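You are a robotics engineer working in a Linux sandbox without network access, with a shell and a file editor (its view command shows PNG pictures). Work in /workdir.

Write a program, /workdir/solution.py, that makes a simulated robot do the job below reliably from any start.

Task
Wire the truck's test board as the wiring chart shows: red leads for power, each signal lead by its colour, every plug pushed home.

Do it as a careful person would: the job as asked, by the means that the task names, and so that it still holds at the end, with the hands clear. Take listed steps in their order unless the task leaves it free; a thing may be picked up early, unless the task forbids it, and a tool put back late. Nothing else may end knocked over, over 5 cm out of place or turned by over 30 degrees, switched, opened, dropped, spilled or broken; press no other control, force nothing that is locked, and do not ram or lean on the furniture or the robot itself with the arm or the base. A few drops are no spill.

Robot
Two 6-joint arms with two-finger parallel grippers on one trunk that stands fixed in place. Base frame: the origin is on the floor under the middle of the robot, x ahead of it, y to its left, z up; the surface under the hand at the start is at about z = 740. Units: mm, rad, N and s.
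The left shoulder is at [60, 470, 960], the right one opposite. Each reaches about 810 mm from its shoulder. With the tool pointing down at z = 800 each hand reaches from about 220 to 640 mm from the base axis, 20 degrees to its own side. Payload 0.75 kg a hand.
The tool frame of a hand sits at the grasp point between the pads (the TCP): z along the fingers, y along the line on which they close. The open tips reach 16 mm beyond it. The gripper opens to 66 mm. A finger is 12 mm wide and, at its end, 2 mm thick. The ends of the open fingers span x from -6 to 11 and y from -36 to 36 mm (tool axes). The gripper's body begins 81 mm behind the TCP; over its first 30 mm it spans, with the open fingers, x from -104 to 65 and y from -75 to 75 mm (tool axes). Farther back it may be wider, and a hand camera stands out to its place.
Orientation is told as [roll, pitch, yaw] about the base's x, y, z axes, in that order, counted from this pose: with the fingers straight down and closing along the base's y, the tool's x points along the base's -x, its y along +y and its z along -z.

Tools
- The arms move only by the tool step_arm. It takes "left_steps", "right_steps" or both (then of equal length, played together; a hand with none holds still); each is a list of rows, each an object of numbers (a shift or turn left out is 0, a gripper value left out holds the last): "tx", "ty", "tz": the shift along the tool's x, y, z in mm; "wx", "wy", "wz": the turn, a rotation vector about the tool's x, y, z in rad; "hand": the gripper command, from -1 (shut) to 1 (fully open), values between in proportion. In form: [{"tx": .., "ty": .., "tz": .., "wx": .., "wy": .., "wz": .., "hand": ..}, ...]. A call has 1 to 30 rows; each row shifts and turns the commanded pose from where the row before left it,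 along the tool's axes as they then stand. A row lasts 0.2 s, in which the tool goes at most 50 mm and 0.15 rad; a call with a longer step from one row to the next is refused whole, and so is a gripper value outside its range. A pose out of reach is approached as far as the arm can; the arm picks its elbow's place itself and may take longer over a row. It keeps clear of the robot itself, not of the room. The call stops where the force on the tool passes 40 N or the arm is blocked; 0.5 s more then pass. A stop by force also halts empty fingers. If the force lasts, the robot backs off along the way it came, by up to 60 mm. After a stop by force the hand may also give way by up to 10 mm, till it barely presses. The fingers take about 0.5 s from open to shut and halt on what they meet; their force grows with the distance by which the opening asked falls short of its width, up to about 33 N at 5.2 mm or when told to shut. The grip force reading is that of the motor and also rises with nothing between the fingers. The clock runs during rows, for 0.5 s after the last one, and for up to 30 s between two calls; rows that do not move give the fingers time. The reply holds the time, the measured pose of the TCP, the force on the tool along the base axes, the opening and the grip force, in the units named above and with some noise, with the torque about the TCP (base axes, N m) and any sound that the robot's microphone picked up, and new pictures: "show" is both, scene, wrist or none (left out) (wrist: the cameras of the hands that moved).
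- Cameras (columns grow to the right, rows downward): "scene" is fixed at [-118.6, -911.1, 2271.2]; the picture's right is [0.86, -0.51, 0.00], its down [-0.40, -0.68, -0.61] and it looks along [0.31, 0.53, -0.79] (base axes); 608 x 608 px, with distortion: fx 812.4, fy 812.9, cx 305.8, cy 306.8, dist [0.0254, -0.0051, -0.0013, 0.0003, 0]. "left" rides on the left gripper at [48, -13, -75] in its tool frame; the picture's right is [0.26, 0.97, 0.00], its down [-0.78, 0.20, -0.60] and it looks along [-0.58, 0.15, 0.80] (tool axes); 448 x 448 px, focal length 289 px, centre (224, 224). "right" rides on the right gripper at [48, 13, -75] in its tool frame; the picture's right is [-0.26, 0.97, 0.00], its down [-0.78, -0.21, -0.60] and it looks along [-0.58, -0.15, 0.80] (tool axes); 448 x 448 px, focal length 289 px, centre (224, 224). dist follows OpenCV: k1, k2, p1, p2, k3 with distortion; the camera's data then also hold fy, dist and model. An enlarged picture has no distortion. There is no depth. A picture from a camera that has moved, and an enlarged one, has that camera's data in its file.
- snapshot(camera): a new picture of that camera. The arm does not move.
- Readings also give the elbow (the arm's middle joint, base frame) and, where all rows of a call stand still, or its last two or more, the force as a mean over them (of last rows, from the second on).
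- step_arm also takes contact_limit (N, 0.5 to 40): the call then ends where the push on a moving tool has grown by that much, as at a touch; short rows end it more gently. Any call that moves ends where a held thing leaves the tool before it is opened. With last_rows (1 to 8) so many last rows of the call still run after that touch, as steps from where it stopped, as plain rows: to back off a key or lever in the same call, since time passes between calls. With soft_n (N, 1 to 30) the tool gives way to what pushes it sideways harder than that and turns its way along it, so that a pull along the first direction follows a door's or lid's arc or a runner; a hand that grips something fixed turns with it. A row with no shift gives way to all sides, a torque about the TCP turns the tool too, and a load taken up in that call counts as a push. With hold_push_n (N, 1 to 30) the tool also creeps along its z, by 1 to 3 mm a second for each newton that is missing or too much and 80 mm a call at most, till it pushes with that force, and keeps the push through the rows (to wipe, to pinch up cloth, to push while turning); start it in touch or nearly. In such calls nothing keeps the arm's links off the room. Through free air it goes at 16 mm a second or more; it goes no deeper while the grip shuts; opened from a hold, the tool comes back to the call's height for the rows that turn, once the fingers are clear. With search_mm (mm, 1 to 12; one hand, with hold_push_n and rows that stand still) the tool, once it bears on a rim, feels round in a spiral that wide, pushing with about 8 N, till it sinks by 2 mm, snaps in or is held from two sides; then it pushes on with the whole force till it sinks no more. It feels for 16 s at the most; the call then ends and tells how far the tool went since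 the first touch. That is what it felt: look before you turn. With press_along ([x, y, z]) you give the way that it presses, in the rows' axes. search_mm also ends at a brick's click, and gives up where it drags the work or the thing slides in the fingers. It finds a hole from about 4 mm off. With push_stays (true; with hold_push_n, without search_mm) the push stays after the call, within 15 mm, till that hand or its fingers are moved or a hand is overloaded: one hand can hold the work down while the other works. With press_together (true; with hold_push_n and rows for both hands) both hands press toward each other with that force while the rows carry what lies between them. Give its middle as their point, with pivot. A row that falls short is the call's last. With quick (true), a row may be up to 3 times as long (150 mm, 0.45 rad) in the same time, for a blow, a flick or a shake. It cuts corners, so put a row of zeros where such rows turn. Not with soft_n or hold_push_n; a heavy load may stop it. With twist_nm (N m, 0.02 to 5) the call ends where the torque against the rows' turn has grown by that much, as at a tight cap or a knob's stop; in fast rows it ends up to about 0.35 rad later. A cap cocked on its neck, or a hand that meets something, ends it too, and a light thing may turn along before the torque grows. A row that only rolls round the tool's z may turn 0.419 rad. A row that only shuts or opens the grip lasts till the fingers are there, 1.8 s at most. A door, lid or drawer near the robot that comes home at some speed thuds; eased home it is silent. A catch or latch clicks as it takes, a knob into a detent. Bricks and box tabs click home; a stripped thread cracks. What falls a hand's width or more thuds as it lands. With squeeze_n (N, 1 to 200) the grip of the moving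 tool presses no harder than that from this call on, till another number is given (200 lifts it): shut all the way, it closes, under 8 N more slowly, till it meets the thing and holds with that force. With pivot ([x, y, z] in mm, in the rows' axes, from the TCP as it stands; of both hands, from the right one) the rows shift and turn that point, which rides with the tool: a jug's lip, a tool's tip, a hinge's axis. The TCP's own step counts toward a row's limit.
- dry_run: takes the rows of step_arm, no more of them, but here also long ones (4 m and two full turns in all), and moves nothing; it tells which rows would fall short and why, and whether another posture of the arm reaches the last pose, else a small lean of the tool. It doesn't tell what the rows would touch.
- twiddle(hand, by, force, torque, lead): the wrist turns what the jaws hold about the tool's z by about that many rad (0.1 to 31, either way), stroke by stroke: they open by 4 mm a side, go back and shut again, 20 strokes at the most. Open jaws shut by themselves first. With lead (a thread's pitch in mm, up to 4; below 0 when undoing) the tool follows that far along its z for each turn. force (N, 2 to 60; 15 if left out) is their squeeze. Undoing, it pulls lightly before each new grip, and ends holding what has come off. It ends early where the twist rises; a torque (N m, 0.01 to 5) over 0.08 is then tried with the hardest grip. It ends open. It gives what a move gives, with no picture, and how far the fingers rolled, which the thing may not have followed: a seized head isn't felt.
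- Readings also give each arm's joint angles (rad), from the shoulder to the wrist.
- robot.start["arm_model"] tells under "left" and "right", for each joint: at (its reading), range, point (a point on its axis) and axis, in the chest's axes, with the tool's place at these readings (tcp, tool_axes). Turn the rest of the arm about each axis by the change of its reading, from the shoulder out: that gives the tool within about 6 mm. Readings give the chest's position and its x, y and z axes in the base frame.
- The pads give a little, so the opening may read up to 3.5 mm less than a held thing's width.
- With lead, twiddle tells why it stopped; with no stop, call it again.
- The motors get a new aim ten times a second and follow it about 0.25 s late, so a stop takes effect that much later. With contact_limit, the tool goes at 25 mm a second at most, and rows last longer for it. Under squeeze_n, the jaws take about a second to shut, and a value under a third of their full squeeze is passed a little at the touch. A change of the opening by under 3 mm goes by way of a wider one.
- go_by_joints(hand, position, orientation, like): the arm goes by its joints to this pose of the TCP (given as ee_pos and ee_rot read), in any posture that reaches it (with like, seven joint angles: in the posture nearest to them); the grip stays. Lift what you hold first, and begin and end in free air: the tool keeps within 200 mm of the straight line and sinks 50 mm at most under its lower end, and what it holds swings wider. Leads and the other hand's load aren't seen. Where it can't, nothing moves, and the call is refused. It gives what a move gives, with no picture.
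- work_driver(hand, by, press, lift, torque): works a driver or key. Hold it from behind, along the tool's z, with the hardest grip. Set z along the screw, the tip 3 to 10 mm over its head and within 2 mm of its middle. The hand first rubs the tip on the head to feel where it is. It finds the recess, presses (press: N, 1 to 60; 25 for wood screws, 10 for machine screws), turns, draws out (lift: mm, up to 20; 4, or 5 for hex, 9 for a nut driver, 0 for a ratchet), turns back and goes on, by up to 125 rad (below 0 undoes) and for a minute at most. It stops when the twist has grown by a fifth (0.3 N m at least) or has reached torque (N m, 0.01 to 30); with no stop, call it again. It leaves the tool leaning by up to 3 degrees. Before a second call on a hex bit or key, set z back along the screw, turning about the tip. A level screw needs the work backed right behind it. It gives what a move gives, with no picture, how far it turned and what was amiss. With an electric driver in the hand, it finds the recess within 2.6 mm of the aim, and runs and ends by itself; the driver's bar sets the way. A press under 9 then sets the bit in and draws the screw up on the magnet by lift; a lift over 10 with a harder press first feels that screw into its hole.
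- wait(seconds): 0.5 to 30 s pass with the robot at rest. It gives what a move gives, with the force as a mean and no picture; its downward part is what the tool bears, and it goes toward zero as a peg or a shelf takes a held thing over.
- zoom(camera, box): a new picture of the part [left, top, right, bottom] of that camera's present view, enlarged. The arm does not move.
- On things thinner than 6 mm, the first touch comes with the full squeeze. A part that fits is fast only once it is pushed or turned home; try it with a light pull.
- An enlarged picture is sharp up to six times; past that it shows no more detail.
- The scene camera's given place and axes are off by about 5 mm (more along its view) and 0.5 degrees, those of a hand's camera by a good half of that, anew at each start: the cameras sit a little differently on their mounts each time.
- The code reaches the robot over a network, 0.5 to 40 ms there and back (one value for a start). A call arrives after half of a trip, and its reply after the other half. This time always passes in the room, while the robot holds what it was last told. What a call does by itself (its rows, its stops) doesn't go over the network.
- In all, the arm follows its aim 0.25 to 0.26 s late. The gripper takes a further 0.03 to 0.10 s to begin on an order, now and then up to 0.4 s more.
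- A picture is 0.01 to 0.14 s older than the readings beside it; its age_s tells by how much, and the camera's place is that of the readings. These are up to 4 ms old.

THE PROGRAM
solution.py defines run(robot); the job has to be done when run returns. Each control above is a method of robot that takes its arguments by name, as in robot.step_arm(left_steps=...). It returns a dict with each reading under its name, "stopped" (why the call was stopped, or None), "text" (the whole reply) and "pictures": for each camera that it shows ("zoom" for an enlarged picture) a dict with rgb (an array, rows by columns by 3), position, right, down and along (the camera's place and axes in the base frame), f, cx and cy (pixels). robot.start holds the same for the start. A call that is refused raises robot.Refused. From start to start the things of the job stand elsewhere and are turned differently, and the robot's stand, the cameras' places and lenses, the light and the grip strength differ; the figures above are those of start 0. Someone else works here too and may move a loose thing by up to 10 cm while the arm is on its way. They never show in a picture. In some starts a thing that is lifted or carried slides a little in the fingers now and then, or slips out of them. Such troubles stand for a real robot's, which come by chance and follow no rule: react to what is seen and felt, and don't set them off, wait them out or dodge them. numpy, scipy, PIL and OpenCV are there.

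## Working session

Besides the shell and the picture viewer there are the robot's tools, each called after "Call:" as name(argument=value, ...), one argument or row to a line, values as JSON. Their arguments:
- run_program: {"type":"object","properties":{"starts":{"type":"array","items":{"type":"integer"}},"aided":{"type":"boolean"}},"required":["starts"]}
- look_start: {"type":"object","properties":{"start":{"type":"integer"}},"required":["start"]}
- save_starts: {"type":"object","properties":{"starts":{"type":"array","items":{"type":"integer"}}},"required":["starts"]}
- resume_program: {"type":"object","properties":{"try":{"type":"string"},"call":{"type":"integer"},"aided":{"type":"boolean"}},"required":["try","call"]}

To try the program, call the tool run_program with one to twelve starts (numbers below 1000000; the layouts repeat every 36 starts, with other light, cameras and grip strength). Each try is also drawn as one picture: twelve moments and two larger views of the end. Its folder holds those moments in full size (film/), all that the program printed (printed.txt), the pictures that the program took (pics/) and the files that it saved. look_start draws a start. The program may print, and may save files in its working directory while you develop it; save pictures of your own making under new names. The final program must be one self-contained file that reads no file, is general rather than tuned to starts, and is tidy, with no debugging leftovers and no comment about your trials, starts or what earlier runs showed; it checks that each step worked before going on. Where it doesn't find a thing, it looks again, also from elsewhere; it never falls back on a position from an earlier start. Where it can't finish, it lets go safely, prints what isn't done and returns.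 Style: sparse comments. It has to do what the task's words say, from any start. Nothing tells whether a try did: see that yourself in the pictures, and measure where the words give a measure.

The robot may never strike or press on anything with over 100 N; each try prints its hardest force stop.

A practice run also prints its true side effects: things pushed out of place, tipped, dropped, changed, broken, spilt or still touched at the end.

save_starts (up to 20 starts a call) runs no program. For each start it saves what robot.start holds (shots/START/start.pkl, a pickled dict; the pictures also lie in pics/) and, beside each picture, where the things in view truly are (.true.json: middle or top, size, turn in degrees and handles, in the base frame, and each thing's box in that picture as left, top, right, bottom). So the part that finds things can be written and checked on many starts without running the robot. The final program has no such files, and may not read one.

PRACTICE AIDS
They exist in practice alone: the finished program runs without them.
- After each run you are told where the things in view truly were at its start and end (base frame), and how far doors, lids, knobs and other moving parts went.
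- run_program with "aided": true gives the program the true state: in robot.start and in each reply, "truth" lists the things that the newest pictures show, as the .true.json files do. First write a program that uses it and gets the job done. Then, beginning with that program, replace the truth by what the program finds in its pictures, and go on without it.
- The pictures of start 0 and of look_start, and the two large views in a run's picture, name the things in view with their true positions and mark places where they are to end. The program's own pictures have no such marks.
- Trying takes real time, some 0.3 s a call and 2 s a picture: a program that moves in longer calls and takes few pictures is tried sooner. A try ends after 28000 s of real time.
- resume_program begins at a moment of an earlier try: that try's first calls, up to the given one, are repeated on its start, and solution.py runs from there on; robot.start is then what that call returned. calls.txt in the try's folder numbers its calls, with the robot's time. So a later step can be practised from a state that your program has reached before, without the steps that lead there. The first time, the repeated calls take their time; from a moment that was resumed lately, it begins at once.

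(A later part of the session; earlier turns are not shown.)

```bash
cd /workdir; cat dev/p1_core.py
```

```text
"""Wires the test board: finds each lead with the hand cameras, plugs in both ends and checks them.

All places are in the board's frame (mm): the origin is the middle of the row of sockets,
x goes into the board, y to the left and z up.
"""
import collections
import functools
import itertools

import cv2
import numpy as np
from scipy.ndimage import gaussian_filter1d, minimum_filter1d
from scipy.spatial import ConvexHull
from scipy.spatial.transform import Rotation

PITCH = 42.0
TABLE, TABLE_FRONT, TABLE_SIDE = -32.0, -330.0, 519.0
TOP = 22.0
HOUSINGS = [(0, 0, (190, 85, 30)), (1, 1, (88, 92, 102)), (2, 2, (175, 175, 168)), (3, 6, (28, 88, 55)),
            (7, 7, (115, 117, 125)), (8, 10, (35, 70, 150)), (11, 11, (100, 42, 130)), (12, 16, (42, 43, 46)),
            (17, 17, (52, 58, 75)), (18, 18, (112, 142, 152)), (19, 19, (150, 38, 40))]
POWER_SOCKETS = 10

SIZE = 448
FOCAL = 288.6
DOWN = np.diag([-1.0, 1.0, -1.0])
TIPS = np.array([3.3, 0.0, 16.0])
OPENING = 66.0
JOINTS = [0, 1, 3, 4, 5, 6]
STIFFNESS = np.array([75.0, 185.0, 150.0, 25.0, 100.0, 10.0])
X, Y, Z = np.eye(3)


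# ---------------------------------------------------------------- geometry

def turn(vector):
    return cv2.Rodrigues(np.asarray(vector, float))[0]


def turn_of(R):
    return Rotation.from_matrix(R).as_rotvec()


def pose(R, p):
    M = np.eye(4)
    M[:3, :3], M[:3, 3] = R, p
    return M


def inverse(M):
    return pose(M[:3, :3].T, -M[:3, :3].T @ M[:3, 3])


def apply(M, points):
    return np.asarray(points, float) @ M[:3, :3].T + M[:3, 3]


def nudge(M, step):
    """Shifts a pose by step[:3] and turns it about its own origin by step[3:]."""
    return pose(turn(step[3:]) @ M[:3, :3], M[:3, 3] + step[:3])


def gap(A, B):
    """The step that takes pose B to pose A."""
    return np.r_[A[:3, 3] - B[:3, 3], turn_of(A[:3, :3] @ B[:3, :3].T)]


def shifted(M, by):
    return pose(M[:3, :3], M[:3, 3] + by)


def axes(*columns):
    u, _, v = np.linalg.svd(np.array(columns, float).T)
    return u @ v


def unit(v):
    return v / np.maximum(np.linalg.norm(v, axis=-1, keepdims=True), 1e-9)


def wrap(angle):
    return (angle + np.pi) % (2 * np.pi) - np.pi


def heading_of(M):
    return np.arctan2(M[1, 0], M[0, 0])


def hand_at(point, yaw, lean):
    """The fingertips are at the point and point down, leaning by `lean` toward the heading `yaw`."""
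    R = turn(Z * yaw) @ turn(-Y * lean) @ DOWN
    return pose(R, point - R @ TIPS)


def socket_y(k):
    return (9.5 - k) * PITCH


def sample(image, uv):
    count = uv.size // 2
    grid = np.zeros((count // 1024 + 1, 1024, 2), np.float32)
    grid.reshape(-1, 2)[:count] = uv.reshape(-1, 2)
    values = cv2.remap(image, grid, None, cv2.INTER_LINEAR, borderValue=(np.nan,) * 3)
    return values.reshape((-1,) + image.shape[2:])[:count].reshape(uv.shape[:-1] + image.shape[2:])


class View:
    """A picture of a hand camera; `cam` is the camera's pose in the board's frame."""

    def __init__(self, picture, arm):
        self.rgb = np.asarray(picture['rgb'], np.float32)
        self.f = picture['f']
        self.centre = np.array([picture['cx'], picture['cy']]) - 0.5
        self.arm, self.width = arm, arm.width
        self.mount, self.cast, self.even = arm.mount, arm.cast, None
        self.cam = arm.tool() @ arm.mount
        self.free = self.finger_mask() == 0

    def project(self, points, cam=None):
        cam = self.cam if cam is None else cam
        local = (points - cam[:3, 3]) @ cam[:3, :3]
        return local[..., :2] / np.maximum(local[..., 2:], 1.0) * self.f + self.centre

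    def glimpse(self, image, points, steps, cam):
        """The image's values at the points, for each of several steps of the camera."""
        R = (Rotation.from_rotvec(steps[:, 3:]).as_matrix() @ cam[:3, :3]).astype(np.float32)
        local = (np.float32(points - cam[:3, 3]) - np.float32(steps[:, None, :3])) @ R
        return sample(image, local[..., :2] / np.maximum(local[..., 2:], 1) * self.f + self.centre)

    def frames(self, points, margin=0, cam=None):
        """Tells which points lie within the picture, widened by a margin."""
        return (np.abs(self.project(points, cam) - SIZE / 2) < SIZE / 2 + margin).all(-1)

    def rays(self, uv):
        xy = (np.asarray(uv, float) - self.centre) / self.f
        return np.concatenate([xy, np.ones_like(xy[..., :1])], -1) @ self.cam[:3, :3].T

    def on_level(self, uv, z):
        ray = self.rays(uv)
        return self.cam[:3, 3] + ray * (z - self.cam[2, 3]) / np.minimum(ray[..., 2:], -1e-3)

    def motion(self, points, cam=None):
        """Pixels moved per mm that the points move, as 2 x 3 matrices."""
        cam = self.cam if cam is None else cam
        local = (points - cam[:3, 3]) @ cam[:3, :3]
        depth = np.maximum(local[:, 2, None, None], 1.0)
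        return self.f / depth * (cam[:3, :2].T - local[:, :2, None] / depth * cam[:3, 2])

    def finger_mask(self, margin=0.5):
        mask = np.zeros((SIZE, SIZE), np.uint8)
        for side in (1, -1):
            for solid in FINGER:
                points = finger_points(solid, side, self.width)
                hull = cv2.convexHull(np.round(self.project(points, self.mount) * 8).astype(np.int32))
                cv2.fillConvexPoly(mask, hull, 1, shift=3)
        reach = 2 * int(margin * self.f / 90 + 1) + 1
        return cv2.dilate(mask, cv2.getStructuringElement(cv2.MORPH_ELLIPSE, (reach, reach)))

    def cover(self, points):
        """Leaves out of account what the hull of these points hides."""
        mask = np.zeros((SIZE, SIZE), np.uint8)
        cv2.fillConvexPoly(mask, cv2.convexHull(self.project(points).astype(np.int32)), 1)
        self.free = self.free & (mask == 0)

    def masked(self, image):
        image = image.astype(np.float32)
        image[~self.free] = np.nan
        return image

    def balanced(self):
        """The picture with the table's grey at about one."""
        if self.even is None:
            rgb = self.rgb / self.cast
            grey = rgb.mean(2)[::4, ::4]
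            self.even = rgb / np.float32(max(np.percentile(grey, 90), 60))
        return self.even

    def mixed(self, weights):
        return self.masked(self.balanced() @ np.float32(weights))


def strongest(response, offsets):
    """Place and height of each row's peak; the height is zero where there is none."""
    valid = np.isfinite(response).all(1)
    response = np.nan_to_num(response)
    peak = response.argmax(1)
    valid &= (peak > 0) & (peak < response.shape[1] - 1)
    peak = np.clip(peak, 1, response.shape[1] - 2)
    a, b, c = (response[np.arange(len(peak)), peak + k] for k in (-1, 0, 1))
    place = offsets[peak] + 0.5 * (offsets[1] - offsets[0]) * (a - c) / np.minimum(a - 2 * b + c, -1e-6)
    return place, np.where(valid, b, 0.0)


def robust_fit(J, r, noise, prior_mean, prior_info):
    """Solves J x = r with a Gaussian prior, disregarding outliers."""
    x = np.zeros(J.shape[1])
    for scale in (4.0, 3.0, 2.0, 1.5, 1.5):
        weight = 1 / (1 + ((J @ x - r) / (scale * noise)) ** 2) / noise ** 2
        info = J.T @ (J * weight[:, None])
        x = np.linalg.solve(info + prior_info, J.T @ (weight * r) + prior_info @ prior_mean)
    return x, info, np.abs(J @ x - r) / noise


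# ---------------------------------------------------------------- the fingers

# Blade and root of a finger: x from the tip's middle, depth from the gripping face, z.
FINGER = [np.array([[5, 0, 16], [-5, 0, 16], [5, 2, 16], [-5, 2, 16], [16.8, 5.4, -40], [16.5, 26.6, -40],
                    [-30, 7, -56], [-30, 33, -56]], float),
          np.array([[x, y, z] for y in (6, 40) for x, z in
                    ((17, -39), (23, -43), (28, -52), (28, -60), (-30, -56))], float)]


def finger_points(points, side, width):
    points = np.asarray(points, float)
    return np.stack([points[..., 0] + TIPS[0], side * (points[..., 1] + width / 2), points[..., 2]], -1)


def find_mount(view):
    """Finds the camera's true place on the gripper from the outlines of the open fingers."""
    outline = [((4.9, 2, 16), (11, 15.2, -14)), ((4.9, 0, 16), (-4.9, 0, 16)), ((-4.9, 0, 16), (-15.3, 2.9, -14))]
    points, along, inside = [], [], []
    for side in (1, -1):
        for ends in outline:
            a, b = finger_points(ends, side, view.width)
            for s in np.linspace(0.1, 0.9, 10):
                points.append(a + s * (b - a))
                along.append(unit(b - a))
                inside.append(finger_points((0, 4, -5), side, view.width))
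    points, along, inside = np.array(points), np.array(along), np.array(inside)
    bright = np.minimum(view.rgb.max(2), 130)
    mount = nominal = view.arm.nominal_mount
    zoom = view.f / FOCAL
    for reach in (28, 16, 8, 4, 3):
        uv, motion = view.project(points, mount), view.motion(points, mount)
        normal = unit(np.einsum('nij,nj->ni', motion, along))[:, ::-1] * [1, -1]
        normal *= np.sign(((uv - view.project(inside, mount)) * normal).sum(1))[:, None]
        offsets = np.arange(-reach * zoom, reach * zoom, 0.25)
        profile = sample(bright, uv[:, None] + normal[:, None] * offsets[:, None])
        place, height = strongest(gaussian_filter1d(profile, 4, order=1, mode='nearest'), offsets)
        seen = height > 2
        J = -np.einsum('ni,nij->nj', normal, motion)[seen]
        step, _, misfit = robust_fit(J, place[seen], reach * zoom / 10, nominal[:3, 3] - mount[:3, 3], np.eye(3) / 9)
        mount = shifted(mount, step)
    return mount, np.sum(misfit < 2.5) / len(points)


# ---------------------------------------------------------------- the board

def board_edges():
    """Short pieces of the edges of labels and holes: middle, half length as a vector, bright side."""
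    pieces = []

    def outline(middle, u, v, sign):
        for across, along in ((u, v), (-u, v), (v, u), (-v, u)):
            count = max(2, round(np.linalg.norm(along) / (3.5 if sign < 0 else 2)))
            for s in (np.arange(count) + 0.5) / count * 2 - 1:
                pieces.append((middle + across + s * along, 0.8 * along / count, sign * unit(across)))

    for first, last, colour in HOUSINGS:
        if min(colour) < 150:
            middle = (socket_y(first) + socket_y(last)) / 2
            outline(np.array([15.27, middle, 22.25]), 7.15 * X, (16.58 + (last - first) * PITCH / 2) * Y, -1)
        for k in range(first, last + 1):
            hole = socket_y(k) * Y
            if min(colour) < 150:
                outline(hole + 15.15 * Z, 4.06 * Z, 16.58 * Y, -1)
            if k < POWER_SOCKETS:
                outline(hole, 3.21 * Z, 6.56 * Y, 1)
            else:
                for angle in np.arange(6) * np.pi / 3:
                    out = np.cos(angle) * Z + np.sin(angle) * Y
                    pieces.append((hole + 2.12 * out, 0.4 * np.cross(X, out), out))
    return [np.array(column) for column in zip(*pieces)]


def board_colours():
    points, colours = [], []
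    for first, last, colour in HOUSINGS:
        for y in np.arange(socket_y(last) - 14, socket_y(first) + 15, 7.0):
            for z in (-11, -5, 5, 15):
                points.append((0, y, z))
                colours.append((150, 150, 150) if z > 11 else colour)
            for x in (2, 12, 19, 27):
                points.append((x, y, TOP))
                colours.append((185, 185, 185) if 8 < x < 22 else colour)
            points += [(1, y, -25), (-12, y, TABLE)]
            colours += [(115, 92, 58), (140, 140, 136)]
    return np.array(points, float), np.array(colours, np.float32)


EDGE_AT, EDGE_HALF, EDGE_BRIGHT = board_edges()
EDGE_UPRIGHT, EDGE_OF_HOLE = np.abs(EDGE_BRIGHT[:, 1]) > 0.6, EDGE_AT[:, 2] < 8
PAINT_AT, PAINT = board_colours()


def best_of(score, cov, first, brood):
    """Random search for the best step within a Gaussian spread; returns the step and its score."""
    root, rng = np.linalg.cholesky(cov), np.random.default_rng(0)
    tries = rng.normal(size=(first, len(cov))) * rng.uniform(0.7, 1.8, (first, 1))
    tries[0] = 0
    values = np.zeros(0)
    for k in range(9):
        fresh = tries[len(values):]
        scores = np.concatenate([score(part @ root.T) for part in np.array_split(fresh, len(fresh) // 500 + 1)])
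        values = np.r_[values, scores - 0.003 * (fresh ** 2).sum(1)]
        order = np.argsort(-values)[:12]
        spread = 0.35 * 0.7 ** k * rng.uniform(0.2, 1.5, (12 * brood, 1))
        children = np.repeat(tries[order], brood, 0) + spread * rng.normal(size=(12 * brood, len(cov)))
        tries, values = np.vstack([tries[order], children]), values[order]
    return root @ tries[0], values[0]


def match_colours(view, cov, doubt):
    """Rough camera pose from the row of coloured housings."""
    scale = view.f / np.linalg.norm(view.cam[[0, 2], 3])
    image = view.masked(cv2.GaussianBlur(view.rgb, (0, 0), 2.5 * scale))
    near = view.frames(PAINT_AT, 2 * doubt * scale)
    points, paint = PAINT_AT[near], PAINT[near]

    def score(steps):
        seen = view.glimpse(image, points, steps, view.cam)
        valid = np.isfinite(seen[..., 0]).astype(np.float32)
        seen = np.nan_to_num(seen)
        count = valid.sum(1)[:, None] + 1e-3
        mean_seen, mean_paint = np.ones(len(points), np.float32) @ seen / count, valid @ paint / count
        flat = seen.reshape(len(steps), -1)
        both = flat @ paint.ravel() - (count * mean_seen * mean_paint).sum(1)
        own = np.einsum('ij,ij->i', flat, flat) - (count * mean_seen ** 2).sum(1)
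        model = valid @ (paint ** 2).sum(1) - (count * mean_paint ** 2).sum(1)
        return both / np.sqrt(np.abs(own * model) + 1) * (count / (count + 25))[:, 0]

    step, likeness = best_of(score, cov, *((20000, 50) if doubt > 50 else (int(60 * doubt), 5)))
    return nudge(view.cam, step) if likeness > 0.4 else view.cam


def edges_in(view, cam, margin):
    """The pieces of edge that can be made out, a step of 1 mm across each as seen, and its length in pixels."""
    rays = EDGE_AT - cam[:3, 3]
    across = unit(np.cross(rays, EDGE_HALF))
    slant = (across * EDGE_BRIGHT).sum(1)
    scale = view.f / np.maximum(rays @ cam[:3, 2], 1.0)
    chosen = view.frames(EDGE_AT, margin, cam) & (np.abs(slant) * scale > np.where(EDGE_OF_HOLE, 1.5, 0.5))
    return np.flatnonzero(chosen), (across * np.sign(slant)[:, None])[chosen], scale[chosen]


def search_edges(view, start, cov, doubt):
    """Rough camera pose from the edges: those found count for a pose, those in sight but missing against it."""
    pieces, across, scale = edges_in(view, start, min(doubt * view.f / start[2, 3], 150))
    if len(pieces) < 6:
        return start, 0.0
    grey = view.masked(cv2.GaussianBlur(view.rgb.mean(2), (0, 0), max(0.2 * np.median(scale), 0.5)))
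    step = across * np.maximum(0.45, 0.9 / scale)[:, None]
    points = np.vstack([EDGE_AT[pieces] + step, EDGE_AT[pieces] - step])
    weight = (1 + EDGE_UPRIGHT[pieces] + 0.5 * EDGE_OF_HOLE[pieces]).astype(np.float32)
    weight /= 10 + np.sum(weight * np.isfinite(sample(grey, view.project(EDGE_AT[pieces], start))))

    def score(steps):
        bright, dark = np.split(view.glimpse(grey, points, steps, start), 2, axis=1)
        return np.nan_to_num(np.clip(5 * (bright - dark) / (bright + 20), 0, 1) - 0.3) @ weight

    step, value = best_of(score, cov, int(np.clip(150 * doubt ** 2, 1500, 30000)), 30)
    return nudge(start, step), value


def edge_misses(view, cam, reach):
    """For the pieces in sight: how far off each is found (NaN if it is not), and how that changes with the camera."""
    pieces, across, scale = edges_in(view, cam, -3)
    at, offsets = EDGE_AT[pieces], np.arange(-reach - 0.5, reach + 0.51, 0.1)
    spots = (at[:, None, None] + EDGE_HALF[pieces, None, None] * np.linspace(-1, 1, 5)[:, None, None]
             + across[:, None, None] * offsets[:, None])
    profile = sample(view.masked(view.rgb.mean(2)), view.project(spots, cam)).mean(1)
    response = gaussian_filter1d(profile, 2.0, axis=1, order=1, mode='nearest')[:, 5:-5] * 10
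    place, height = strongest(response, offsets[5:-5])
    J, clear = -np.hstack([across, np.cross(at - cam[:3, 3], across)]), np.isfinite(response).all(1)
    return pieces[clear], np.where(height > 15, place, np.nan)[clear], J[clear], scale[clear]


def fit_edges(view, cam, cov):
    """Camera pose and its information matrix from the board's edges, or None if too few of them fit."""
    for reach in (1.2, 0.8, 0.6, 0.6):
        pieces, place, J, scale = edge_misses(view, cam, reach)
        good = np.isfinite(place)
        noise = np.hypot(0.1, 0.25 / scale[good]) * reach / 0.6
        step, info, misfit = robust_fit(J[good], place[good], noise, gap(view.cam, cam), np.linalg.inv(cov))
        cam = nudge(cam, step)
    good[good] = misfit < 1.5
    judged = good | ~EDGE_OF_HOLE[pieces] | (len(pieces) < 20)
    upright = judged & EDGE_UPRIGHT[pieces]
    view.share = '%d/%d,%d/%d' % (good.sum(), judged.sum(), good[upright].sum(), upright.sum())  #D
    if good.sum() < 0.55 * judged.sum() + 2 or good[upright].sum() < 0.6 * upright.sum() - 1:
        return None
    return cam, info


def match_board(view, cov):
    middle = np.median(EDGE_AT[view.frames(EDGE_AT)], axis=0) - view.cam[:3, 3]
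    across = np.cross(np.eye(3), unit(middle))
    moves = np.hstack([across, np.cross(middle, across)])
    doubt = np.sqrt(np.trace(moves @ cov @ moves.T))
    view.doubt = doubt  #D
    if doubt < 4.5 or np.linalg.norm(middle) < 200:
        return fit_edges(view, search_edges(view, view.cam, cov, doubt)[0], cov)
    narrowed = np.linalg.inv(np.linalg.inv(cov) + moves.T @ moves / 2.5 ** 2)
    return fit_edges(view, search_edges(view, match_colours(view, cov, doubt), narrowed, 4.0)[0], cov)


def shows_hole(view, cam, socket):
    pieces, place, _, _ = edge_misses(view, cam, 0.6)
    own = EDGE_OF_HOLE[pieces] & (np.abs(EDGE_AT[pieces, 1] - socket_y(socket)) < 10)
    found = own & (np.abs(place) < 0.35)
    return found.sum() >= max(0.65 * own.sum(), 4) and (found & EDGE_UPRIGHT[pieces]).any()


class Calibration:
    """Kalman filter for the board's place (x, y, z, yaw) and the joints' reading errors of both arms."""

    def __init__(self):
        self.state = np.r_[500.0, 0.0, 740.0 - TABLE, 0.0, np.zeros(12)]
        joints = [0.012, 0.015, 0.02, 0.05, 0.05, 0.05]
        self.cov = np.diag(np.r_[60.0, 50.0, 3.0, 0.08, joints, joints] ** 2)

    def board(self):
        return pose(turn(Z * self.state[3]), self.state[:3])

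    def drift(self, part, travel):
        """Play and sag change with every move."""
        play = np.array([0.001, 0.001, 0.0015, 0.005, 0.004, 0.005])
        change = play ** 2 * (np.minimum(np.abs(travel) / 0.02, 1) ** 2 * 0.3 + 5 * np.abs(travel))
        self.cov[part, part] += np.diag(change + 1e-8)

    def sensitivity(self, view):
        arm, into = view.arm, inverse(self.board())[:3, :3]
        M, J = arm.forward(arm.q + self.state[arm.part])
        J[:3] += np.cross(J[3:].T, M[:3, :3] @ arm.mount[:3, 3]).T
        H = np.zeros((6, len(self.state)))
        H[:3, arm.part], H[3:, arm.part] = into @ J[:3], into @ J[3:]
        H[:3, :3] = -into
        H[:, 3] = -np.r_[np.cross(Z, view.cam[:3, 3]), Z]
        return H

    def sight(self, view, socket=None):
        """Places the view by the board in it and learns from that; tells whether the board (and socket) was found."""
        if view.frames(EDGE_AT).sum() < 12:
            return False
        H = self.sensitivity(view)
        floor = np.diag(np.r_[[0.1] * 3, [0.0007] * 3] ** 2)
        for doubt in (0.0, 0.025, 0.06):
            spread = self.cov.copy()
            spread[view.arm.part, view.arm.part] += np.diag(doubt * np.array([0.2, 0.2, 0.3, 1, 1, 1])) ** 2
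            cov = H @ spread @ H.T + floor
            match = match_board(view, cov)
            if match and (socket is None or shows_hole(view, match[0], socket)):
                break
        else:
            note('  sight failed', view.f // 1, getattr(view, 'share', ''), 'nohole' if match else '')  #D
            return False
        cam, info = match
        view.prior = view.cam, cov  #D
        note('  sight', view.f // 1, doubt, '%.1f' % view.doubt, view.share, 'chi %.1f' % np.sqrt(gap(cam, view.cam) @ np.linalg.solve(cov, gap(cam, view.cam))))  #D
        self.cov = spread
        weight = np.linalg.inv(cov)
        before = self.state.copy()
        for _ in range(3):
            miss = gap(cam, view.cam) + H @ (self.state - before)
            self.state = before + self.cov @ H.T @ weight @ miss
            view.cam = view.arm.tool() @ view.arm.mount
        known = weight - weight @ np.linalg.inv(weight + info / 3) @ weight
        self.cov = self.cov - self.cov @ H.T @ known @ H @ self.cov
        view.cam = cam
        return True
```

```bash
cd /workdir; cat dev/p1b_arm.py
```

```text
# ---------------------------------------------------------------- the arms

class Trail:
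    """Learns each joint's friction, and how far the robot's own aim has strayed from the one reckoned here."""

    def __init__(self):
        self.friction = np.array([2, 11, 6, 5, 4, 4]) * 1e-3
        self.noise = np.array([1.2, 1.8, 3, 4, 3, 4]) * 1e-3
        self.cov = np.array([np.diag([3 * n, n]) ** 2 for n in self.noise])

    def wander(self, amount):
        self.cov[:, 0, 0] += self.noise ** 2 * amount

    def learn(self, lag, way, exact):
        """Returns the stray of the aim."""
        stray = np.zeros(6)
        for j in np.flatnonzero(way):
            h = np.array([1, way[j]])
            variance = h @ self.cov[j] @ h + (self.noise[j] + (0 if exact else self.friction[j])) ** 2
            gain = self.cov[j] @ h / variance
            miss = np.clip(lag[j] - way[j] * self.friction[j], -4 * variance ** 0.5, 4 * variance ** 0.5)
            stray[j], self.friction[j] = gain[0] * miss, max(self.friction[j] + exact * gain[1] * miss, 0)
            self.cov[j] -= np.outer(gain, h @ self.cov[j])
        return stray


class Arm:
    def __init__(self, robot, name, calibration):
        self.robot, self.name, self.calibration = robot, name, calibration
        self.side = s = 1 if name == 'left' else -1
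        self.part = slice(4, 10) if name == 'left' else slice(10, 16)
        model = robot.start['arm_model'][name]
        points, self.q = np.array(model['point']), np.array(model['at'])[JOINTS]
        self.shoulder = points[1] + np.round(robot.start['chest position'])
        links = np.diff([points[1], points[3], points[5], model['tcp']], axis=0)
        self.upper, self.fore, self.hand = np.linalg.norm(links, axis=1)
        self.crank = np.arccos(links[0, 2] / self.upper) - self.q[1]
        self.nominal_mount = pose(axes((0.2561 * s, 0.9666, 0), (-0.7756, 0.2055 * s, -0.5968),
                                       (-0.5769, 0.1529 * s, 0.8024)), (48.3, -12.8 * s, -74.6))
        self.mount, self.cast, self.bias = self.nominal_mount, np.ones(3, np.float32), np.zeros(3)
        self.take(robot.start)
        self.aim, self.lag, self.way, self.trail, self.heard = self.q, np.zeros(6), np.zeros(6), Trail(), ''

    def forward(self, q):
        """The tool's pose in the base frame and its Jacobian."""
        up = -self.side * Z
        base = turn(up * q[0])
        elbow = self.shoulder + self.upper * base @ turn(Y * (q[1] + self.crank)) @ Z
        forearm = base @ turn(Y * (q[1] + q[2])) @ turn(up * q[3])
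        wrist = elbow + self.fore * forearm[:, 2]
        R = forearm @ turn(Y * q[4]) @ turn(up * q[5])
        tcp = wrist + self.hand * R[:, 2]
        hinges = np.array([up, base[:, 1], base[:, 1], forearm @ up, forearm[:, 1], R @ up])
        levers = tcp - np.array([self.shoulder, self.shoulder, elbow, wrist, wrist, wrist])
        return pose(R, tcp), np.vstack([np.cross(hinges, levers).T, hinges.T])

    def joints_for(self, target):
        """The joint readings at which the tool truly stands at `target`, or as near as the arm stretches."""
        M = self.calibration.board() @ target
        x, y, z = M[:3, 3] - self.hand * M[:3, 2] - self.shoulder
        a, b = self.upper, self.fore
        bend = np.arccos(np.clip((x * x + y * y + z * z - a * a - b * b) / (2 * a * b), -1, 1))
        tilt = np.arctan2(np.hypot(x, y), z) - np.arctan2(b * np.sin(bend), a + b * np.cos(bend))
        heading = np.arctan2(y, x)
        W = (turn(Z * heading) @ turn(Y * (tilt + bend))).T @ M[:3, :3]
        q = np.array([heading, tilt - self.crank, bend + self.crank, np.arctan2(W[1, 2], W[0, 2]),
                      np.arccos(np.clip(W[2, 2], -1, 1)), np.arctan2(W[2, 1], -W[2, 0])])
        q[[0, 3, 5]] *= -self.side
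        return q - self.calibration.state[self.part]

    def strain(self, target):
        """Zero where the arm is at ease; it grows toward full stretch, a straight wrist and the joints' ends."""
        q = self.joints_for(target)
        level = np.array([q[1], -q[2], abs(q[3]), -q[4], q[4], abs(q[5])])
        easy, limit = np.array([[1.0, -0.75, 1.4, -0.55, 1.9, 2.4], [1.17, -0.42, 2.6, -0.12, 2.12, 2.95]])
        excess = np.maximum((level - easy) / (limit - easy), 0)
        return 6 * np.sum(excess ** 2) if excess.max() < 1 else np.inf

    def turns_freely(self, start, end):
        """Tells whether the wrist gets from one pose to the other without going the long way round."""
        return abs(self.joints_for(end)[5] - self.joints_for(start)[5]) < 3.3

    def tool(self):
        """The true pose of the tool in the board's frame."""
        return inverse(self.calibration.board()) @ self.forward(self.q + self.calibration.state[self.part])[0]

    def set_reading(self, M, q):
        here, J = self.forward(q)
        weight = np.r_[[0.012] * 3, [2.5] * 3]
        A = J * weight[:, None]
        q = q + np.linalg.solve(A.T @ A + np.eye(6) * 0.5, A.T @ (gap(M, here) * weight))
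        self.calibration.drift(self.part, q - self.q)
        self.q = q

    def take(self, reply):
        def get(key):
            return np.array(reply[f'{self.name}_{key}'], float)

        self.set_reading(pose(Rotation.from_euler('xyz', get('ee_rot')).as_matrix() @ DOWN, get('ee_pos')),
                         get('joint angles')[JOINTS])
        self.width, self.force = float(get('grip_width')), get('contact_force')

    def leg(self, start, end, speed, ease):
        """Joint angles, one set a row, that carry the tool along a straight line while the wrist turns evenly."""
        a, b = self.forward(start)[0], self.forward(end)[0]
        count = int(max(np.linalg.norm(gap(a, b)[:3]) / 20, np.abs(end - start).max() / 0.1)) + 1
        qs, poses, bend = [start], [a], np.zeros(6)
        for s in np.arange(1, count) / count:
            q = start + s * (end - start)
            for _ in range(2):
                M, J = self.forward(q + bend)
                A, miss = J[:3, :3], a[:3, 3] + s * (b - a)[:3, 3] - M[:3, 3]
                bend[:3] += np.linalg.solve(A.T @ A + 400 * np.eye(3), A.T @ miss)
            qs.append(q + bend)
            poses.append(M)
        qs, poses = np.array(qs + [end]), poses + [b]
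        steps = np.array([gap(there, here) for here, there in zip(poses, poses[1:])])
        time = np.cumsum(np.max([np.linalg.norm(steps[:, :3], axis=1) / speed, np.linalg.norm(steps[:, 3:], axis=1)
                                 / 0.125, np.abs(np.diff(qs, axis=0)).max(1) / 0.25], 0) + 1e-6)
        rows = np.cumsum([0.6] + [1] * max(int(np.ceil(time[-1] - 0.6 - sum(ease))), 0) + ease)
        return np.array([np.interp(rows / rows[-1] * time[-1], np.r_[0, time], column) for column in qs.T]).T

    def play(self, aims, opening=None, rest=0, **options):
        """Commands one set of joint angles a row; tells whether all rows ran."""
        rows, here = [], self.forward(self.aim)[0]
        for aim in aims:
            there = self.forward(aim)[0]
            step = gap(there, here)
            parts = int(max(np.linalg.norm(step[:3]) / 49.5, np.linalg.norm(step[3:]) / 0.148)) + 1
            for k in range(parts):
                R = turn(step[3:] * k / parts) @ here[:3, :3]
                values = np.r_[R.T @ step[:3], R.T @ step[3:]] / parts
                rows.append(dict(zip(('tx', 'ty', 'tz', 'wx', 'wy', 'wz'), values.tolist())))
            self.aim, here = aim, there
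        rows += [{'tx': 0.0} for _ in range(rest)]
        if opening is not None:
            rows = rows or [{}]
            rows[len(rows) // 2]['hand'] = 2 * min(opening, OPENING) / OPENING - 1
        for first in range(0, len(rows), 30):
            reply = self.robot.step_arm(**{f'{self.name}_steps': rows[first:first + 30]}, **options)
            self.take(reply)
            self.heard += str(reply.get('heard', ''))
            if reply['stopped'] or any('out of reach' in key for key in reply):
                note('STOP', self.name, reply['stopped'], [k for k in reply if 'reach' in k], self.q, self.force)  #D
                self.aim = self.q
                self.trail.wander(60)
                return False
        return True

    def go(self, *targets, speed=44.0, exact=False, again=False, **options):
        """Moves through poses or joint angles, leading each joint by what it will trail.

        An exact move eases out; made again, it allows for most of the lag that it had before.
        """
        qs, before = [self.q], self.q
        ease = [step / speed for step in (22, 11, 5, 3.5, 3, 2) if step < speed] if exact else [0.5, 0.2]
        for k, target in enumerate(targets):
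            end = target if target.ndim == 1 else self.joints_for(target)
            qs.extend(self.leg(qs[-1], end, speed, ease if k == len(targets) - 1 else []))
        extra = (self.lag - self.way * self.trail.friction) * 0.6 * again
        anchor, self.way, aims = qs[0].copy(), np.zeros(6), []
        for q in qs[1:]:
            moves = np.abs(q - anchor) > 6e-4
            self.way[moves], anchor[moves] = np.sign(q - anchor)[moves], q[moves]
            aims.append(q + self.way * self.trail.friction + extra)
        done = self.play(aims, **options)
        self.moves.append((exact and done, before, qs[-1], self.aim, self.q, self.way.copy(), self.trail.friction.copy()))  #D
        self.trail.wander(min(0.1 + 6 * np.abs(self.q - before).max(), 4))
        if done:
            self.aim = self.aim - self.trail.learn(self.aim - self.q, self.way, exact)
        self.lag = self.aim - self.q
        return done

    def press(self, target, point, force):
        """Goes on from an exact move and aims past the target, so that the soft joints give this force at a point."""
        q = self.joints_for(target)
        M, J = self.forward(q)
        force = self.calibration.board()[:3, :3] @ force
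        torques = J.T @ np.r_[force, np.cross(M[:3, :3] @ point, force)] / 1000
        aim = q + self.lag + torques / STIFFNESS
        return self.play([(self.aim + aim) / 2, aim])

    def correct(self, shift):
        """Adds a small shift to the aim."""
        done = self.play([self.aim + self.joints_for(shifted(self.tool(), shift)) - self.joints_for(self.tool())])
        self.lag = self.aim - self.q
        return done

    def relax(self):
        """Takes the push off the joints."""
        return self.play([self.q])

    def grip(self, opening):
        return self.play([], opening)

    def look(self, box=None):
        if box is None:
            picture = self.robot.snapshot(camera=self.name)['pictures'][self.name]
        else:
            picture = self.robot.zoom(camera=self.name, box=box)['pictures']['zoom']
        cam = pose(axes(picture['right'], picture['down'], picture['along']), picture['position'])
        self.set_reading(cam @ inverse(self.nominal_mount), self.q)
        return View(picture, self)

    def look_at(self, point, size):
        """An enlarged picture, `size` pixels of the whole view wide, around a point."""
        local = apply(inverse(self.tool() @ self.mount), point)
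        size = int(np.clip(size, SIZE // 6 + 1, SIZE))
        corner = np.clip(local[:2] / max(local[2], 1.0) * FOCAL + SIZE / 2 - size / 2, 0, SIZE - size)
        left, top = (int(v) for v in corner)
        return self.look([left, top, left + size, top + size])
```

```bash
cd /workdir; cat dev/p2_plugs.py
```

```text
# ---------------------------------------------------------------- plugs

def ring(x, radius, count=12):
    angles = np.arange(count) * 2 * np.pi / count
    return np.c_[np.full(count, x), radius * np.cos(angles), radius * np.sin(angles)]


def block(back, front, y, z, bevel=0.4):
    corners = [(back, y - bevel, z - bevel), (back + bevel, y, z - bevel), (back + bevel, y - bevel, z),
               (front, y - bevel, z - bevel), (front - bevel, y, z - bevel), (front - bevel, y - bevel, z)]
    return np.array([(a, b * s, c * t) for a, b, c in corners for s in (1, -1) for t in (1, -1)])


class Shape:
    """A plug in its own frame: the origin is the middle of the body and x points into the socket.

    `entry` is the push (N) by which its tip is surely in a hole that it has met.
    """

    def __init__(self, body, nose, sleeve_radius, width, grips, entry):
        self.shoulder, self.tip = body[:, 0].max(), nose[:, 0].max()
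        self.tail, self.rest = -self.shoulder - 9, body[:, 2].max()
        sleeve = np.vstack([ring(-self.shoulder, sleeve_radius), ring(self.tail, sleeve_radius)])
        self.solids, self.width, self.grips, self.entry = [body, nose, sleeve], width, grips, entry

    def fills(self, opening):
        """Tells whether the shut fingers read as they do with the plug squarely between them."""
        return self.grips[0] < opening < self.grips[1]


POWER = Shape(block(-10, 10, 7.87, 4.27), block(8, 18, 5.9, 2.8), 3.1, 16.0, (13.9, 15.7), 15)
SIGNAL = Shape(np.vstack([ring(-11, 5.1, 6), ring(-10.1, 6, 6), ring(10.1, 6, 6), ring(11, 5.1, 6)]),
               np.vstack([ring(11, 1.8), ring(23.3, 1.8), ring(24.5, 1.25), ring(25, 0.4)]), 2.7, 10.4, (8.4, 11.3), 9)

# For each colour: where it lies in the plane of hues, and the mix of channels in which it stands out.
HUES = {'yellow': (0.24, 0.71), 'red': (0.70, 0.37), 'orange': (0.48, 0.53), 'green': (-0.57, 0.06),
        'blue': (-0.25, -0.62), 'purple': (0.33, -0.41)}
DARK = (-0.33, -0.34, -0.33)
MIXES = {'yellow': (0, 1, -1), 'orange': (0.6, 0.2, -0.8), 'green': (-1.5, 2, -0.5), 'blue': (-0.7, -0.3, 1),
         'purple': (0.8, -1.8, 1), 'black': DARK}


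def shape_of(colour):
    return POWER if colour == 'yellow' else SIGNAL


def plug_outline(view, shape, M, spacing):
    """Points on a plug's outline (in its own frame), their outward normals in the picture and their parts."""
    flats = [view.project(apply(M, solid)) for solid in shape.solids]
    hulls = [cv2.convexHull(uv.astype(np.float32), returnPoints=False)[:, 0] for uv in flats]
    sides = [unit(uv[np.roll(hull, -1)] - uv[hull])[:, ::-1] * [1, -1] for uv, hull in zip(flats, hulls)]
    from_behind = apply(inverse(M), view.cam[:3, 3])[0] < -shape.shoulder
    points, normals, parts = [], [], []
    for k, (solid, uv, hull) in enumerate(zip(shape.solids, flats, hulls)):
        ends = np.roll(hull, -1)
        reach = np.r_[0, np.cumsum(np.linalg.norm(uv[ends] - uv[hull], axis=1))]
        along = np.arange(spacing / 2, reach[-1], spacing)
        edge = np.searchsorted(reach, along) - 1
        share = ((along - reach[edge]) / np.diff(reach)[edge])[:, None]
        at = solid[hull[edge]] * (1 - share) + solid[ends[edge]] * share
        here = view.project(apply(M, at))
        keep = (at[:, 0] > shape.tail + 0.1) & (apply(M, at)[:, 0] < -0.5)
        for other in range(3):
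            if other != k and not (k == 2 and from_behind):
                outside = np.einsum('nij,ij->ni', here[:, None] - flats[other][hulls[other]], sides[other])
                keep &= outside.max(1) > 0.3 * spacing
        if k == 2:
            keep &= at[:, 0] < -shape.shoulder - 0.1
        if k != 1 or shape is POWER:
            points.append(at[keep])
            normals.append(sides[k][edge[keep]])
            parts.append(np.full(keep.sum(), k))
    return np.vstack(points), np.vstack(normals), np.concatenate(parts)


def fit_plug(view, colour, start, spread, reaches=(3.0, 2.0, 1.2, 0.7, 0.5), expected=None):
    """Fits a plug to its outline. `spread` is the doubt about `expected`, along and about its own axes.

    Returns the pose and the share of the outline in sight that fits.
    """
    shape, M = shape_of(colour), start
    expected = start if expected is None else expected
    frame = np.kron(np.eye(2), expected[:3, :3])
    prior = frame @ np.diag(1 / np.array(spread, float) ** 2) @ frame.T
    images = view.mixed(MIXES[colour]), view.mixed(DARK)
    scale = view.f / max(apply(inverse(view.cam), M[:3, 3])[2], 30.0)
    blur = max(0.8, 0.15 * scale)
    share = 0.0
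    for reach in reaches:
        points, normals, parts = plug_outline(view, shape, M, max(0.8 * scale, 1.5))
        if len(points) < 8:
            return M, 0.0
        points = apply(M, points)
        offsets = np.arange(-reach * scale - 2 * blur, reach * scale + 2 * blur, blur / 2)
        spots = view.project(points)[:, None] + normals[:, None] * offsets[:, None]
        profile = np.where(parts[:, None] == 2, sample(images[1], spots), sample(images[0], spots))
        response = -gaussian_filter1d(profile, 2, order=1, mode='nearest') * 5
        middle = np.isfinite(response[:, len(offsets) // 2])
        place, height = strongest(np.nan_to_num(response) * np.exp(-0.5 * (offsets / offsets[0]) ** 2), offsets)
        seen = middle & (height > 0.07)
        pull = np.einsum('ni,nij->nj', normals, view.motion(points))
        J = np.hstack([pull, np.cross(points - M[:3, 3], pull)])[seen]
        noise = np.hypot(0.3 * reach * scale, 0.3)
        step, _, misfit = robust_fit(J, place[seen], noise, gap(expected, M), prior)
        M = nudge(M, step)
        share = np.sum(misfit < 1.5) / (middle.sum() + 5)
    return M, share


def colour_maps(even):
    """How much each pixel of a white-balanced picture is of each lead's colour, from 0 to 1."""
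    r, g, b = np.moveaxis(even, -1, 0)
    top = np.maximum(even.max(-1), 0.25)
    u, v = (r - g) / top, ((r + g) / 2 - b) / top
    strength, hue = np.hypot(u, v), np.arctan2(v, u)
    maps = {}
    for name, (hue_u, hue_v) in HUES.items():
        width = 0.2 if name in ('yellow', 'orange', 'red') else 0.4
        near = np.clip(2 - 2 * np.abs(wrap(hue - np.arctan2(hue_v, hue_u))) / width / 1.2, 0, 1)
        maps[name] = near * np.clip((strength / np.hypot(hue_u, hue_v) - 0.35) / 0.3, 0, 1)
    maps['black'] = np.clip((0.55 - top) / 0.15, 0, 1) * np.clip((0.4 - strength) / 0.15, 0, 1)
    return maps


def patch(xs, ys, step):
    return np.array([(x, y, 0) for x in np.arange(xs[0], xs[1] + 0.1, step) for y in np.arange(ys[0], ys[1] + 0.1, step)])


class Chart:
    """Pictures laid flat on a level, at one point a millimetre, and their colour maps."""

    def __init__(self, middle, half, level):
        xs, ys = (np.arange(m - h, m + h) for m, h in zip(middle, half))
        self.grid = np.stack(np.meshgrid(xs, ys, [level], indexing='ij'), -1)[:, :, 0]
        self.even, self.eyes = np.full((2,) + self.grid.shape, np.nan, np.float32)

    def enter(self, *views):
        """Takes over what the views show near their middle, and farther out where nothing is charted."""
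        for view in views:
            even = sample(view.masked(view.balanced()), view.project(self.grid))
            central = np.abs(self.grid[..., 1] - view.cam[1, 3]) < 210
            new = np.isfinite(even[..., 0]) & (central | np.isnan(self.even[..., 0]))
            self.even[new], self.eyes[new] = even[new], view.cam[:3, 3]
        self.seen = np.isfinite(self.even[..., 0])
        self.maps = colour_maps(np.nan_to_num(self.even, nan=1.0))
        return self

    def erase(self, low, high):
        self.even[(self.grid[..., 1] > low) & (self.grid[..., 1] < high)] = np.nan

    def at(self, image, points):
        return sample(image, (points[..., :2] - self.grid[0, 0, :2])[..., ::-1])

    def share(self, colour, points):
        return np.nan_to_num(self.at(self.maps[colour], points))

    def taken(self, points):
        """How much of anything lies on the table at the points."""
        return np.max([self.share(colour, points) for colour in self.maps], 0) * on_table(points, 3)

    def near(self, points, radius):
        """Marks what lies within a radius of any of the points."""
        mask = np.zeros(self.seen.shape, np.uint8)
        for row, column in (points - self.grid[0, 0, :2]).astype(int).tolist():
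            cv2.circle(mask, (column, row), radius, 1, -1)
        return mask > 0

    def room(self, mask):
        """The distance from each point to what the mask marks."""
        return cv2.distanceTransform(np.uint8(~mask), cv2.DIST_L2, 3)

    def least(self, image, points):
        return np.nan_to_num(self.at(image, points)).min(-1)

    def charted(self, points):
        """Where points above the chart's level appear on it."""
        eyes = self.at(self.eyes, points)
        shift = (points - eyes) * (self.grid[0, 0, 2] - points[:, 2:]) / (points - eyes)[:, 2:]
        return (points + np.nan_to_num(shift))[:, :2]


def on_table(points, margin):
    x, y = points[..., 0], points[..., 1]
    return (x < -8) & (x > TABLE_FRONT + margin) & (np.abs(y) < TABLE_SIDE - margin)


def cable_of(colour):
    return 'red' if colour == 'yellow' else colour


def find_plugs(chart, colour, least):
    """The plugs of a colour that lie on the table, as (score, pose), the best first. A clear one scores 1.5."""
    shape = shape_of(colour)
    own, dark = chart.maps[colour], chart.maps['black']
    cable = cv2.dilate(chart.maps[cable_of(colour)], np.ones((3, 3)))
    spots = np.argwhere((cv2.blur(own, (9, 9)) > 0.5) & on_table(chart.grid, 12 if colour == 'black' else 0))
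    if not len(spots):
        return []
    spots = spots[np.unique(spots // 2, axis=0, return_index=True)[1]]
    side, front, back = (6.5, 16, -9) if shape is POWER else (4, 10, -10)
    body = [(x, y * side) for x in np.linspace(back, min(front, 9), 7) for y in (-1, -0.4, 0.4, 1)]
    body += [(x, y) for x in np.arange(12, front + 1, 4) for y in (-4, 0, 4)]
    around = [(x, y * (side + 6)) for x in (-10, -5, 0, 5, 10) for y in (-1, 1)]
    around += [(x, y * side) for x in (back - 7, front + 7) for y in (-1.3, 1.3)]
    parts = [(own, body, 1.0), (own, around, -0.6), (dark, [(x, 0) for x in (-14, -16, -18)], 0.25),
             (cable, [(x, 0) for x in (-25, -28, -31, -34)], 0.3), (own, [(x, 0) for x in (27, 30, 33)], -0.1)]
    headings = np.arange(36) * np.pi / 18
    turns = np.array([turn(Z * heading)[:2, :2] for heading in headings])
    places, scores = chart.grid[tuple(spots.T)], 0
    for image, points, weight in parts:
        points = places[:, None, None, :2] + np.einsum('hij,nj->hni', turns, np.array(points, float))
        scores = scores + weight * np.nan_to_num(chart.at(image, points)).mean(2)
    scores[places[:, :1] - 26 * np.cos(headings) > -8] = 0
    best, found = scores.max(1), []
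    while best.max() > least + 0.15 * (colour == 'black'):
        k = best.argmax()
        M = pose(turn(Z * headings[scores[k].argmax()]), places[k])
        found.append((best[k], M))
        along, across, _ = apply(inverse(M), places).T
        best[(along > back - 17) & (along < front + 8) & (np.abs(across) < side + 5)] = 0
    return found


# ---------------------------------------------------------------- cables

LEAD = 308.0
STRIDE = 4.0


def cable_end(chart, plug):
    """Where a plug's cable leaves it and its heading there, as they appear on the chart."""
    near, far = chart.charted(apply(plug.pose, np.array([0, -10])[:, None] * X + plug.shape.tail * X))
    return np.r_[near, np.arctan2(*(far - near)[::-1])]


def resampled(path, count):
    reach = np.r_[0, np.cumsum(np.linalg.norm(np.diff(path, axis=0), axis=1))]
    return np.array([np.interp(np.linspace(0, reach[-1], count), reach, column) for column in path.T]).T


def follow_cable(chart, miss, start, ends):
    """The best smooth runs, as long as a lead, from one cable end to each of the others, as (cost, path).

    The run to its own end is the one that may stop anywhere.
    """
    bends = np.array([-0.34, -0.22, -0.12, -0.05, 0, 0.05, 0.12, 0.22, 0.34])
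    paths, heading, curve, cost = start[None, None, :2], start[2:], np.zeros(1), np.zeros(1)
    best = [(np.inf, None)] * len(ends)
    for length in np.arange(STRIDE, LEAD * 1.25, STRIDE):
        stiffness = 0.25 if length < 10 else 1.0
        cost = (cost[:, None] + stiffness * (10 * bends ** 2 + 25 * (bends - curve[:, None]) ** 2)).ravel()
        curve, heading = np.tile(bends, len(paths)), (heading[:, None] + bends).ravel()
        place = np.repeat(paths[:, -1], len(bends), 0) + STRIDE * np.c_[np.cos(heading), np.sin(heading)]
        cost += np.nan_to_num(chart.at(miss, place), nan=2.0)
        order = np.argsort(cost)[:4000]
        order = order[cost[order] < cost[order[0]] + 30]
        cells = np.c_[place[order] // 2, heading[order] // 0.16] @ [1e7, 1e3, 1]
        order = order[np.sort(np.unique(cells, return_index=True)[1])[:900]]
        paths = np.hstack([paths[order // len(bends)], place[order, None]])
        heading, curve, cost = heading[order], curve[order], cost[order]
        for k, end in enumerate(ends if length > LEAD * 0.75 else ()):
            total = cost * LEAD / length + ((length - LEAD) / 12) ** 2
            if (end != start).any():
                total += ((paths[:, -1] - end[:2]) ** 2).sum(1) / 9 + (wrap(heading - end[2] - np.pi) / 0.4) ** 2
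            if total.min() < best[k][0]:
                best[k] = total.min(), paths[total.argmin()]
    return best


def cable_misses(chart, colour):
    """For each point of the chart, how much speaks against a cable of this colour running through it."""
    own = np.minimum(cv2.GaussianBlur(chart.maps[colour], (0, 0), 1.0) / (0.8 if colour == 'red' else 0.6), 1)
    covered = np.max([image for name, image in chart.maps.items() if name != colour], 0)
    covered = np.maximum(cv2.dilate(covered, np.ones((3, 3))), ~chart.seen)
    return np.minimum(3.5 * (1 - own), 3.5 - 2.2 * covered).astype(np.float32)


def pairings(costs, left, single=40.0):
    """The cheapest way to pair up the numbers in `left`: its cost and its pairs."""
    @functools.cache
    def best(rest):
        if not rest:
            return 0.0, ()
        first, rest = rest[0], rest[1:]
        options = [(best(rest)[0] + single, best(rest)[1])]
        for k, other in enumerate(rest):
            cost, pairs = best(rest[:k] + rest[k + 1:])
            options.append((cost + costs[first, other], pairs + ((first, other),)))
        return min(options)

    return best(tuple(left))


class Plug:
    def __init__(self, colour, pose):
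        self.colour, self.shape, self.pose = colour, shape_of(colour), pose
        self.mate = self.socket = None
        self.score = self.clutter = 0


class Lead:
    """A lead as charted. `path` runs a millimetre a step from its first plug, which is the plugged one if any."""

    def __init__(self, plugs, cost, path):
        if plugs[-1].socket is not None and len(plugs) == 2:
            plugs, path = plugs[::-1], path[::-1]
        self.plugs, self.cost, self.colour, self.shape = plugs, cost, plugs[0].colour, plugs[0].shape
        self.loose = [plug for plug in plugs if plug.socket is None]
        self.socket, self.riders = plugs[0].socket, set()
        self.path = gaussian_filter1d(resampled(path, int(LEAD) + 1), 2, axis=0, mode='nearest')
        self.line, self.along = self.path, unit(np.gradient(self.path, axis=0))
        self.winding = np.sum(wrap(np.diff(np.arctan2(self.along[:, 1], self.along[:, 0]))))
        self.colours = [cable_of(self.colour)] * len(self.path)
        xs = np.arange(self.shape.tail, self.shape.shoulder + 4)
        for plug in self.loose:
            self.line = np.vstack([self.line, apply(plug.pose, xs[:, None] * X)[:, :2]])
            self.colours += [self.colour if x > -self.shape.shoulder else 'black' for x in xs]
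        self.marks = np.vstack([self.path[::10]] + [plug.pose[:2, 3] for plug in self.loose])

    def unbroken(self, chart, k, near):
        """How even the cable looks around a point, along the stretch that `near` marks."""
        steps = np.flatnonzero(near[:len(self.path)] & (np.abs(np.arange(len(self.path)) - k) < 12))
        along = self.along[steps, None]
        points = self.path[steps, None] + along[..., ::-1] * [1, -1] * np.array([-0.7, 0, 0.7])[:, None]
        change = chart.at(chart.even, points + 0.8 * along) - chart.at(chart.even, points - 0.8 * along)
        return -np.log(np.nansum(change ** 2) + 0.01)

    def lies_on(self, chart, other):
        """Above zero if this lead lies on the other where they cross, below zero if it lies under it."""
        apart = np.linalg.norm(self.line[:, None] - other.line, axis=2)
        nearest, votes = apart.min(1), 0.0
        for i in np.flatnonzero((nearest < 0.8) & (nearest == minimum_filter1d(nearest, 25))):
            j = apart[i].argmin()
            if self.colours[i] != other.colours[j]:
                spot = self.line[max(i - 1, 0):i + 2]
                votes += np.mean(chart.share(self.colours[i], spot) - chart.share(other.colours[j], spot))
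            else:
                votes += np.tanh(self.unbroken(chart, i, nearest < 3) - other.unbroken(chart, j, apart.min(0) < 3))
        return votes


def find_leads(chart, plugs):
    """Joins plugs of one colour into leads, by the run of the cables and by what was known before."""
    miss, ends = cable_misses(chart, cable_of(plugs[0].colour)), np.array([cable_end(chart, plug) for plug in plugs])
    runs = [follow_cable(chart, miss, end, ends) for end in ends]
    traced = np.array([[cost for cost, _ in row] for row in runs])
    costs = np.minimum(traced, 90)
    costs = 0.7 * np.minimum(costs, costs.T) + 0.3 * np.maximum(costs, costs.T)
    for (i, a), (j, b) in itertools.permutations(enumerate(plugs), 2):
        along, across, _ = apply(inverse(a.pose), b.pose[:3, 3])
        loose = (a.socket is None) + (b.socket is None)
        abreast = loose == 2 and abs(along) < 8 and 34 < abs(across) < 50 and a.pose[:3, 0] @ b.pose[:3, 0] > 0.96
        costs[i, j] -= 25 * (a.mate is b or a.shape is SIGNAL) + 10 * abreast
        costs[i, j] += 100 * (not loose or np.hypot(along, across) > LEAD + 50)
    leads, single = [], set(range(len(plugs)))
    for i, j in pairings(costs, range(len(plugs)))[1]:
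        i, j = (i, j) if traced[i, j] < traced[j, i] else (j, i)
        plugs[i].mate, plugs[j].mate = plugs[j], plugs[i]
        leads.append(Lead([plugs[i], plugs[j]], *runs[i][j]))
        single -= {i, j}
    return leads + [Lead([plugs[i]], *runs[i][i]) for i in single]
```

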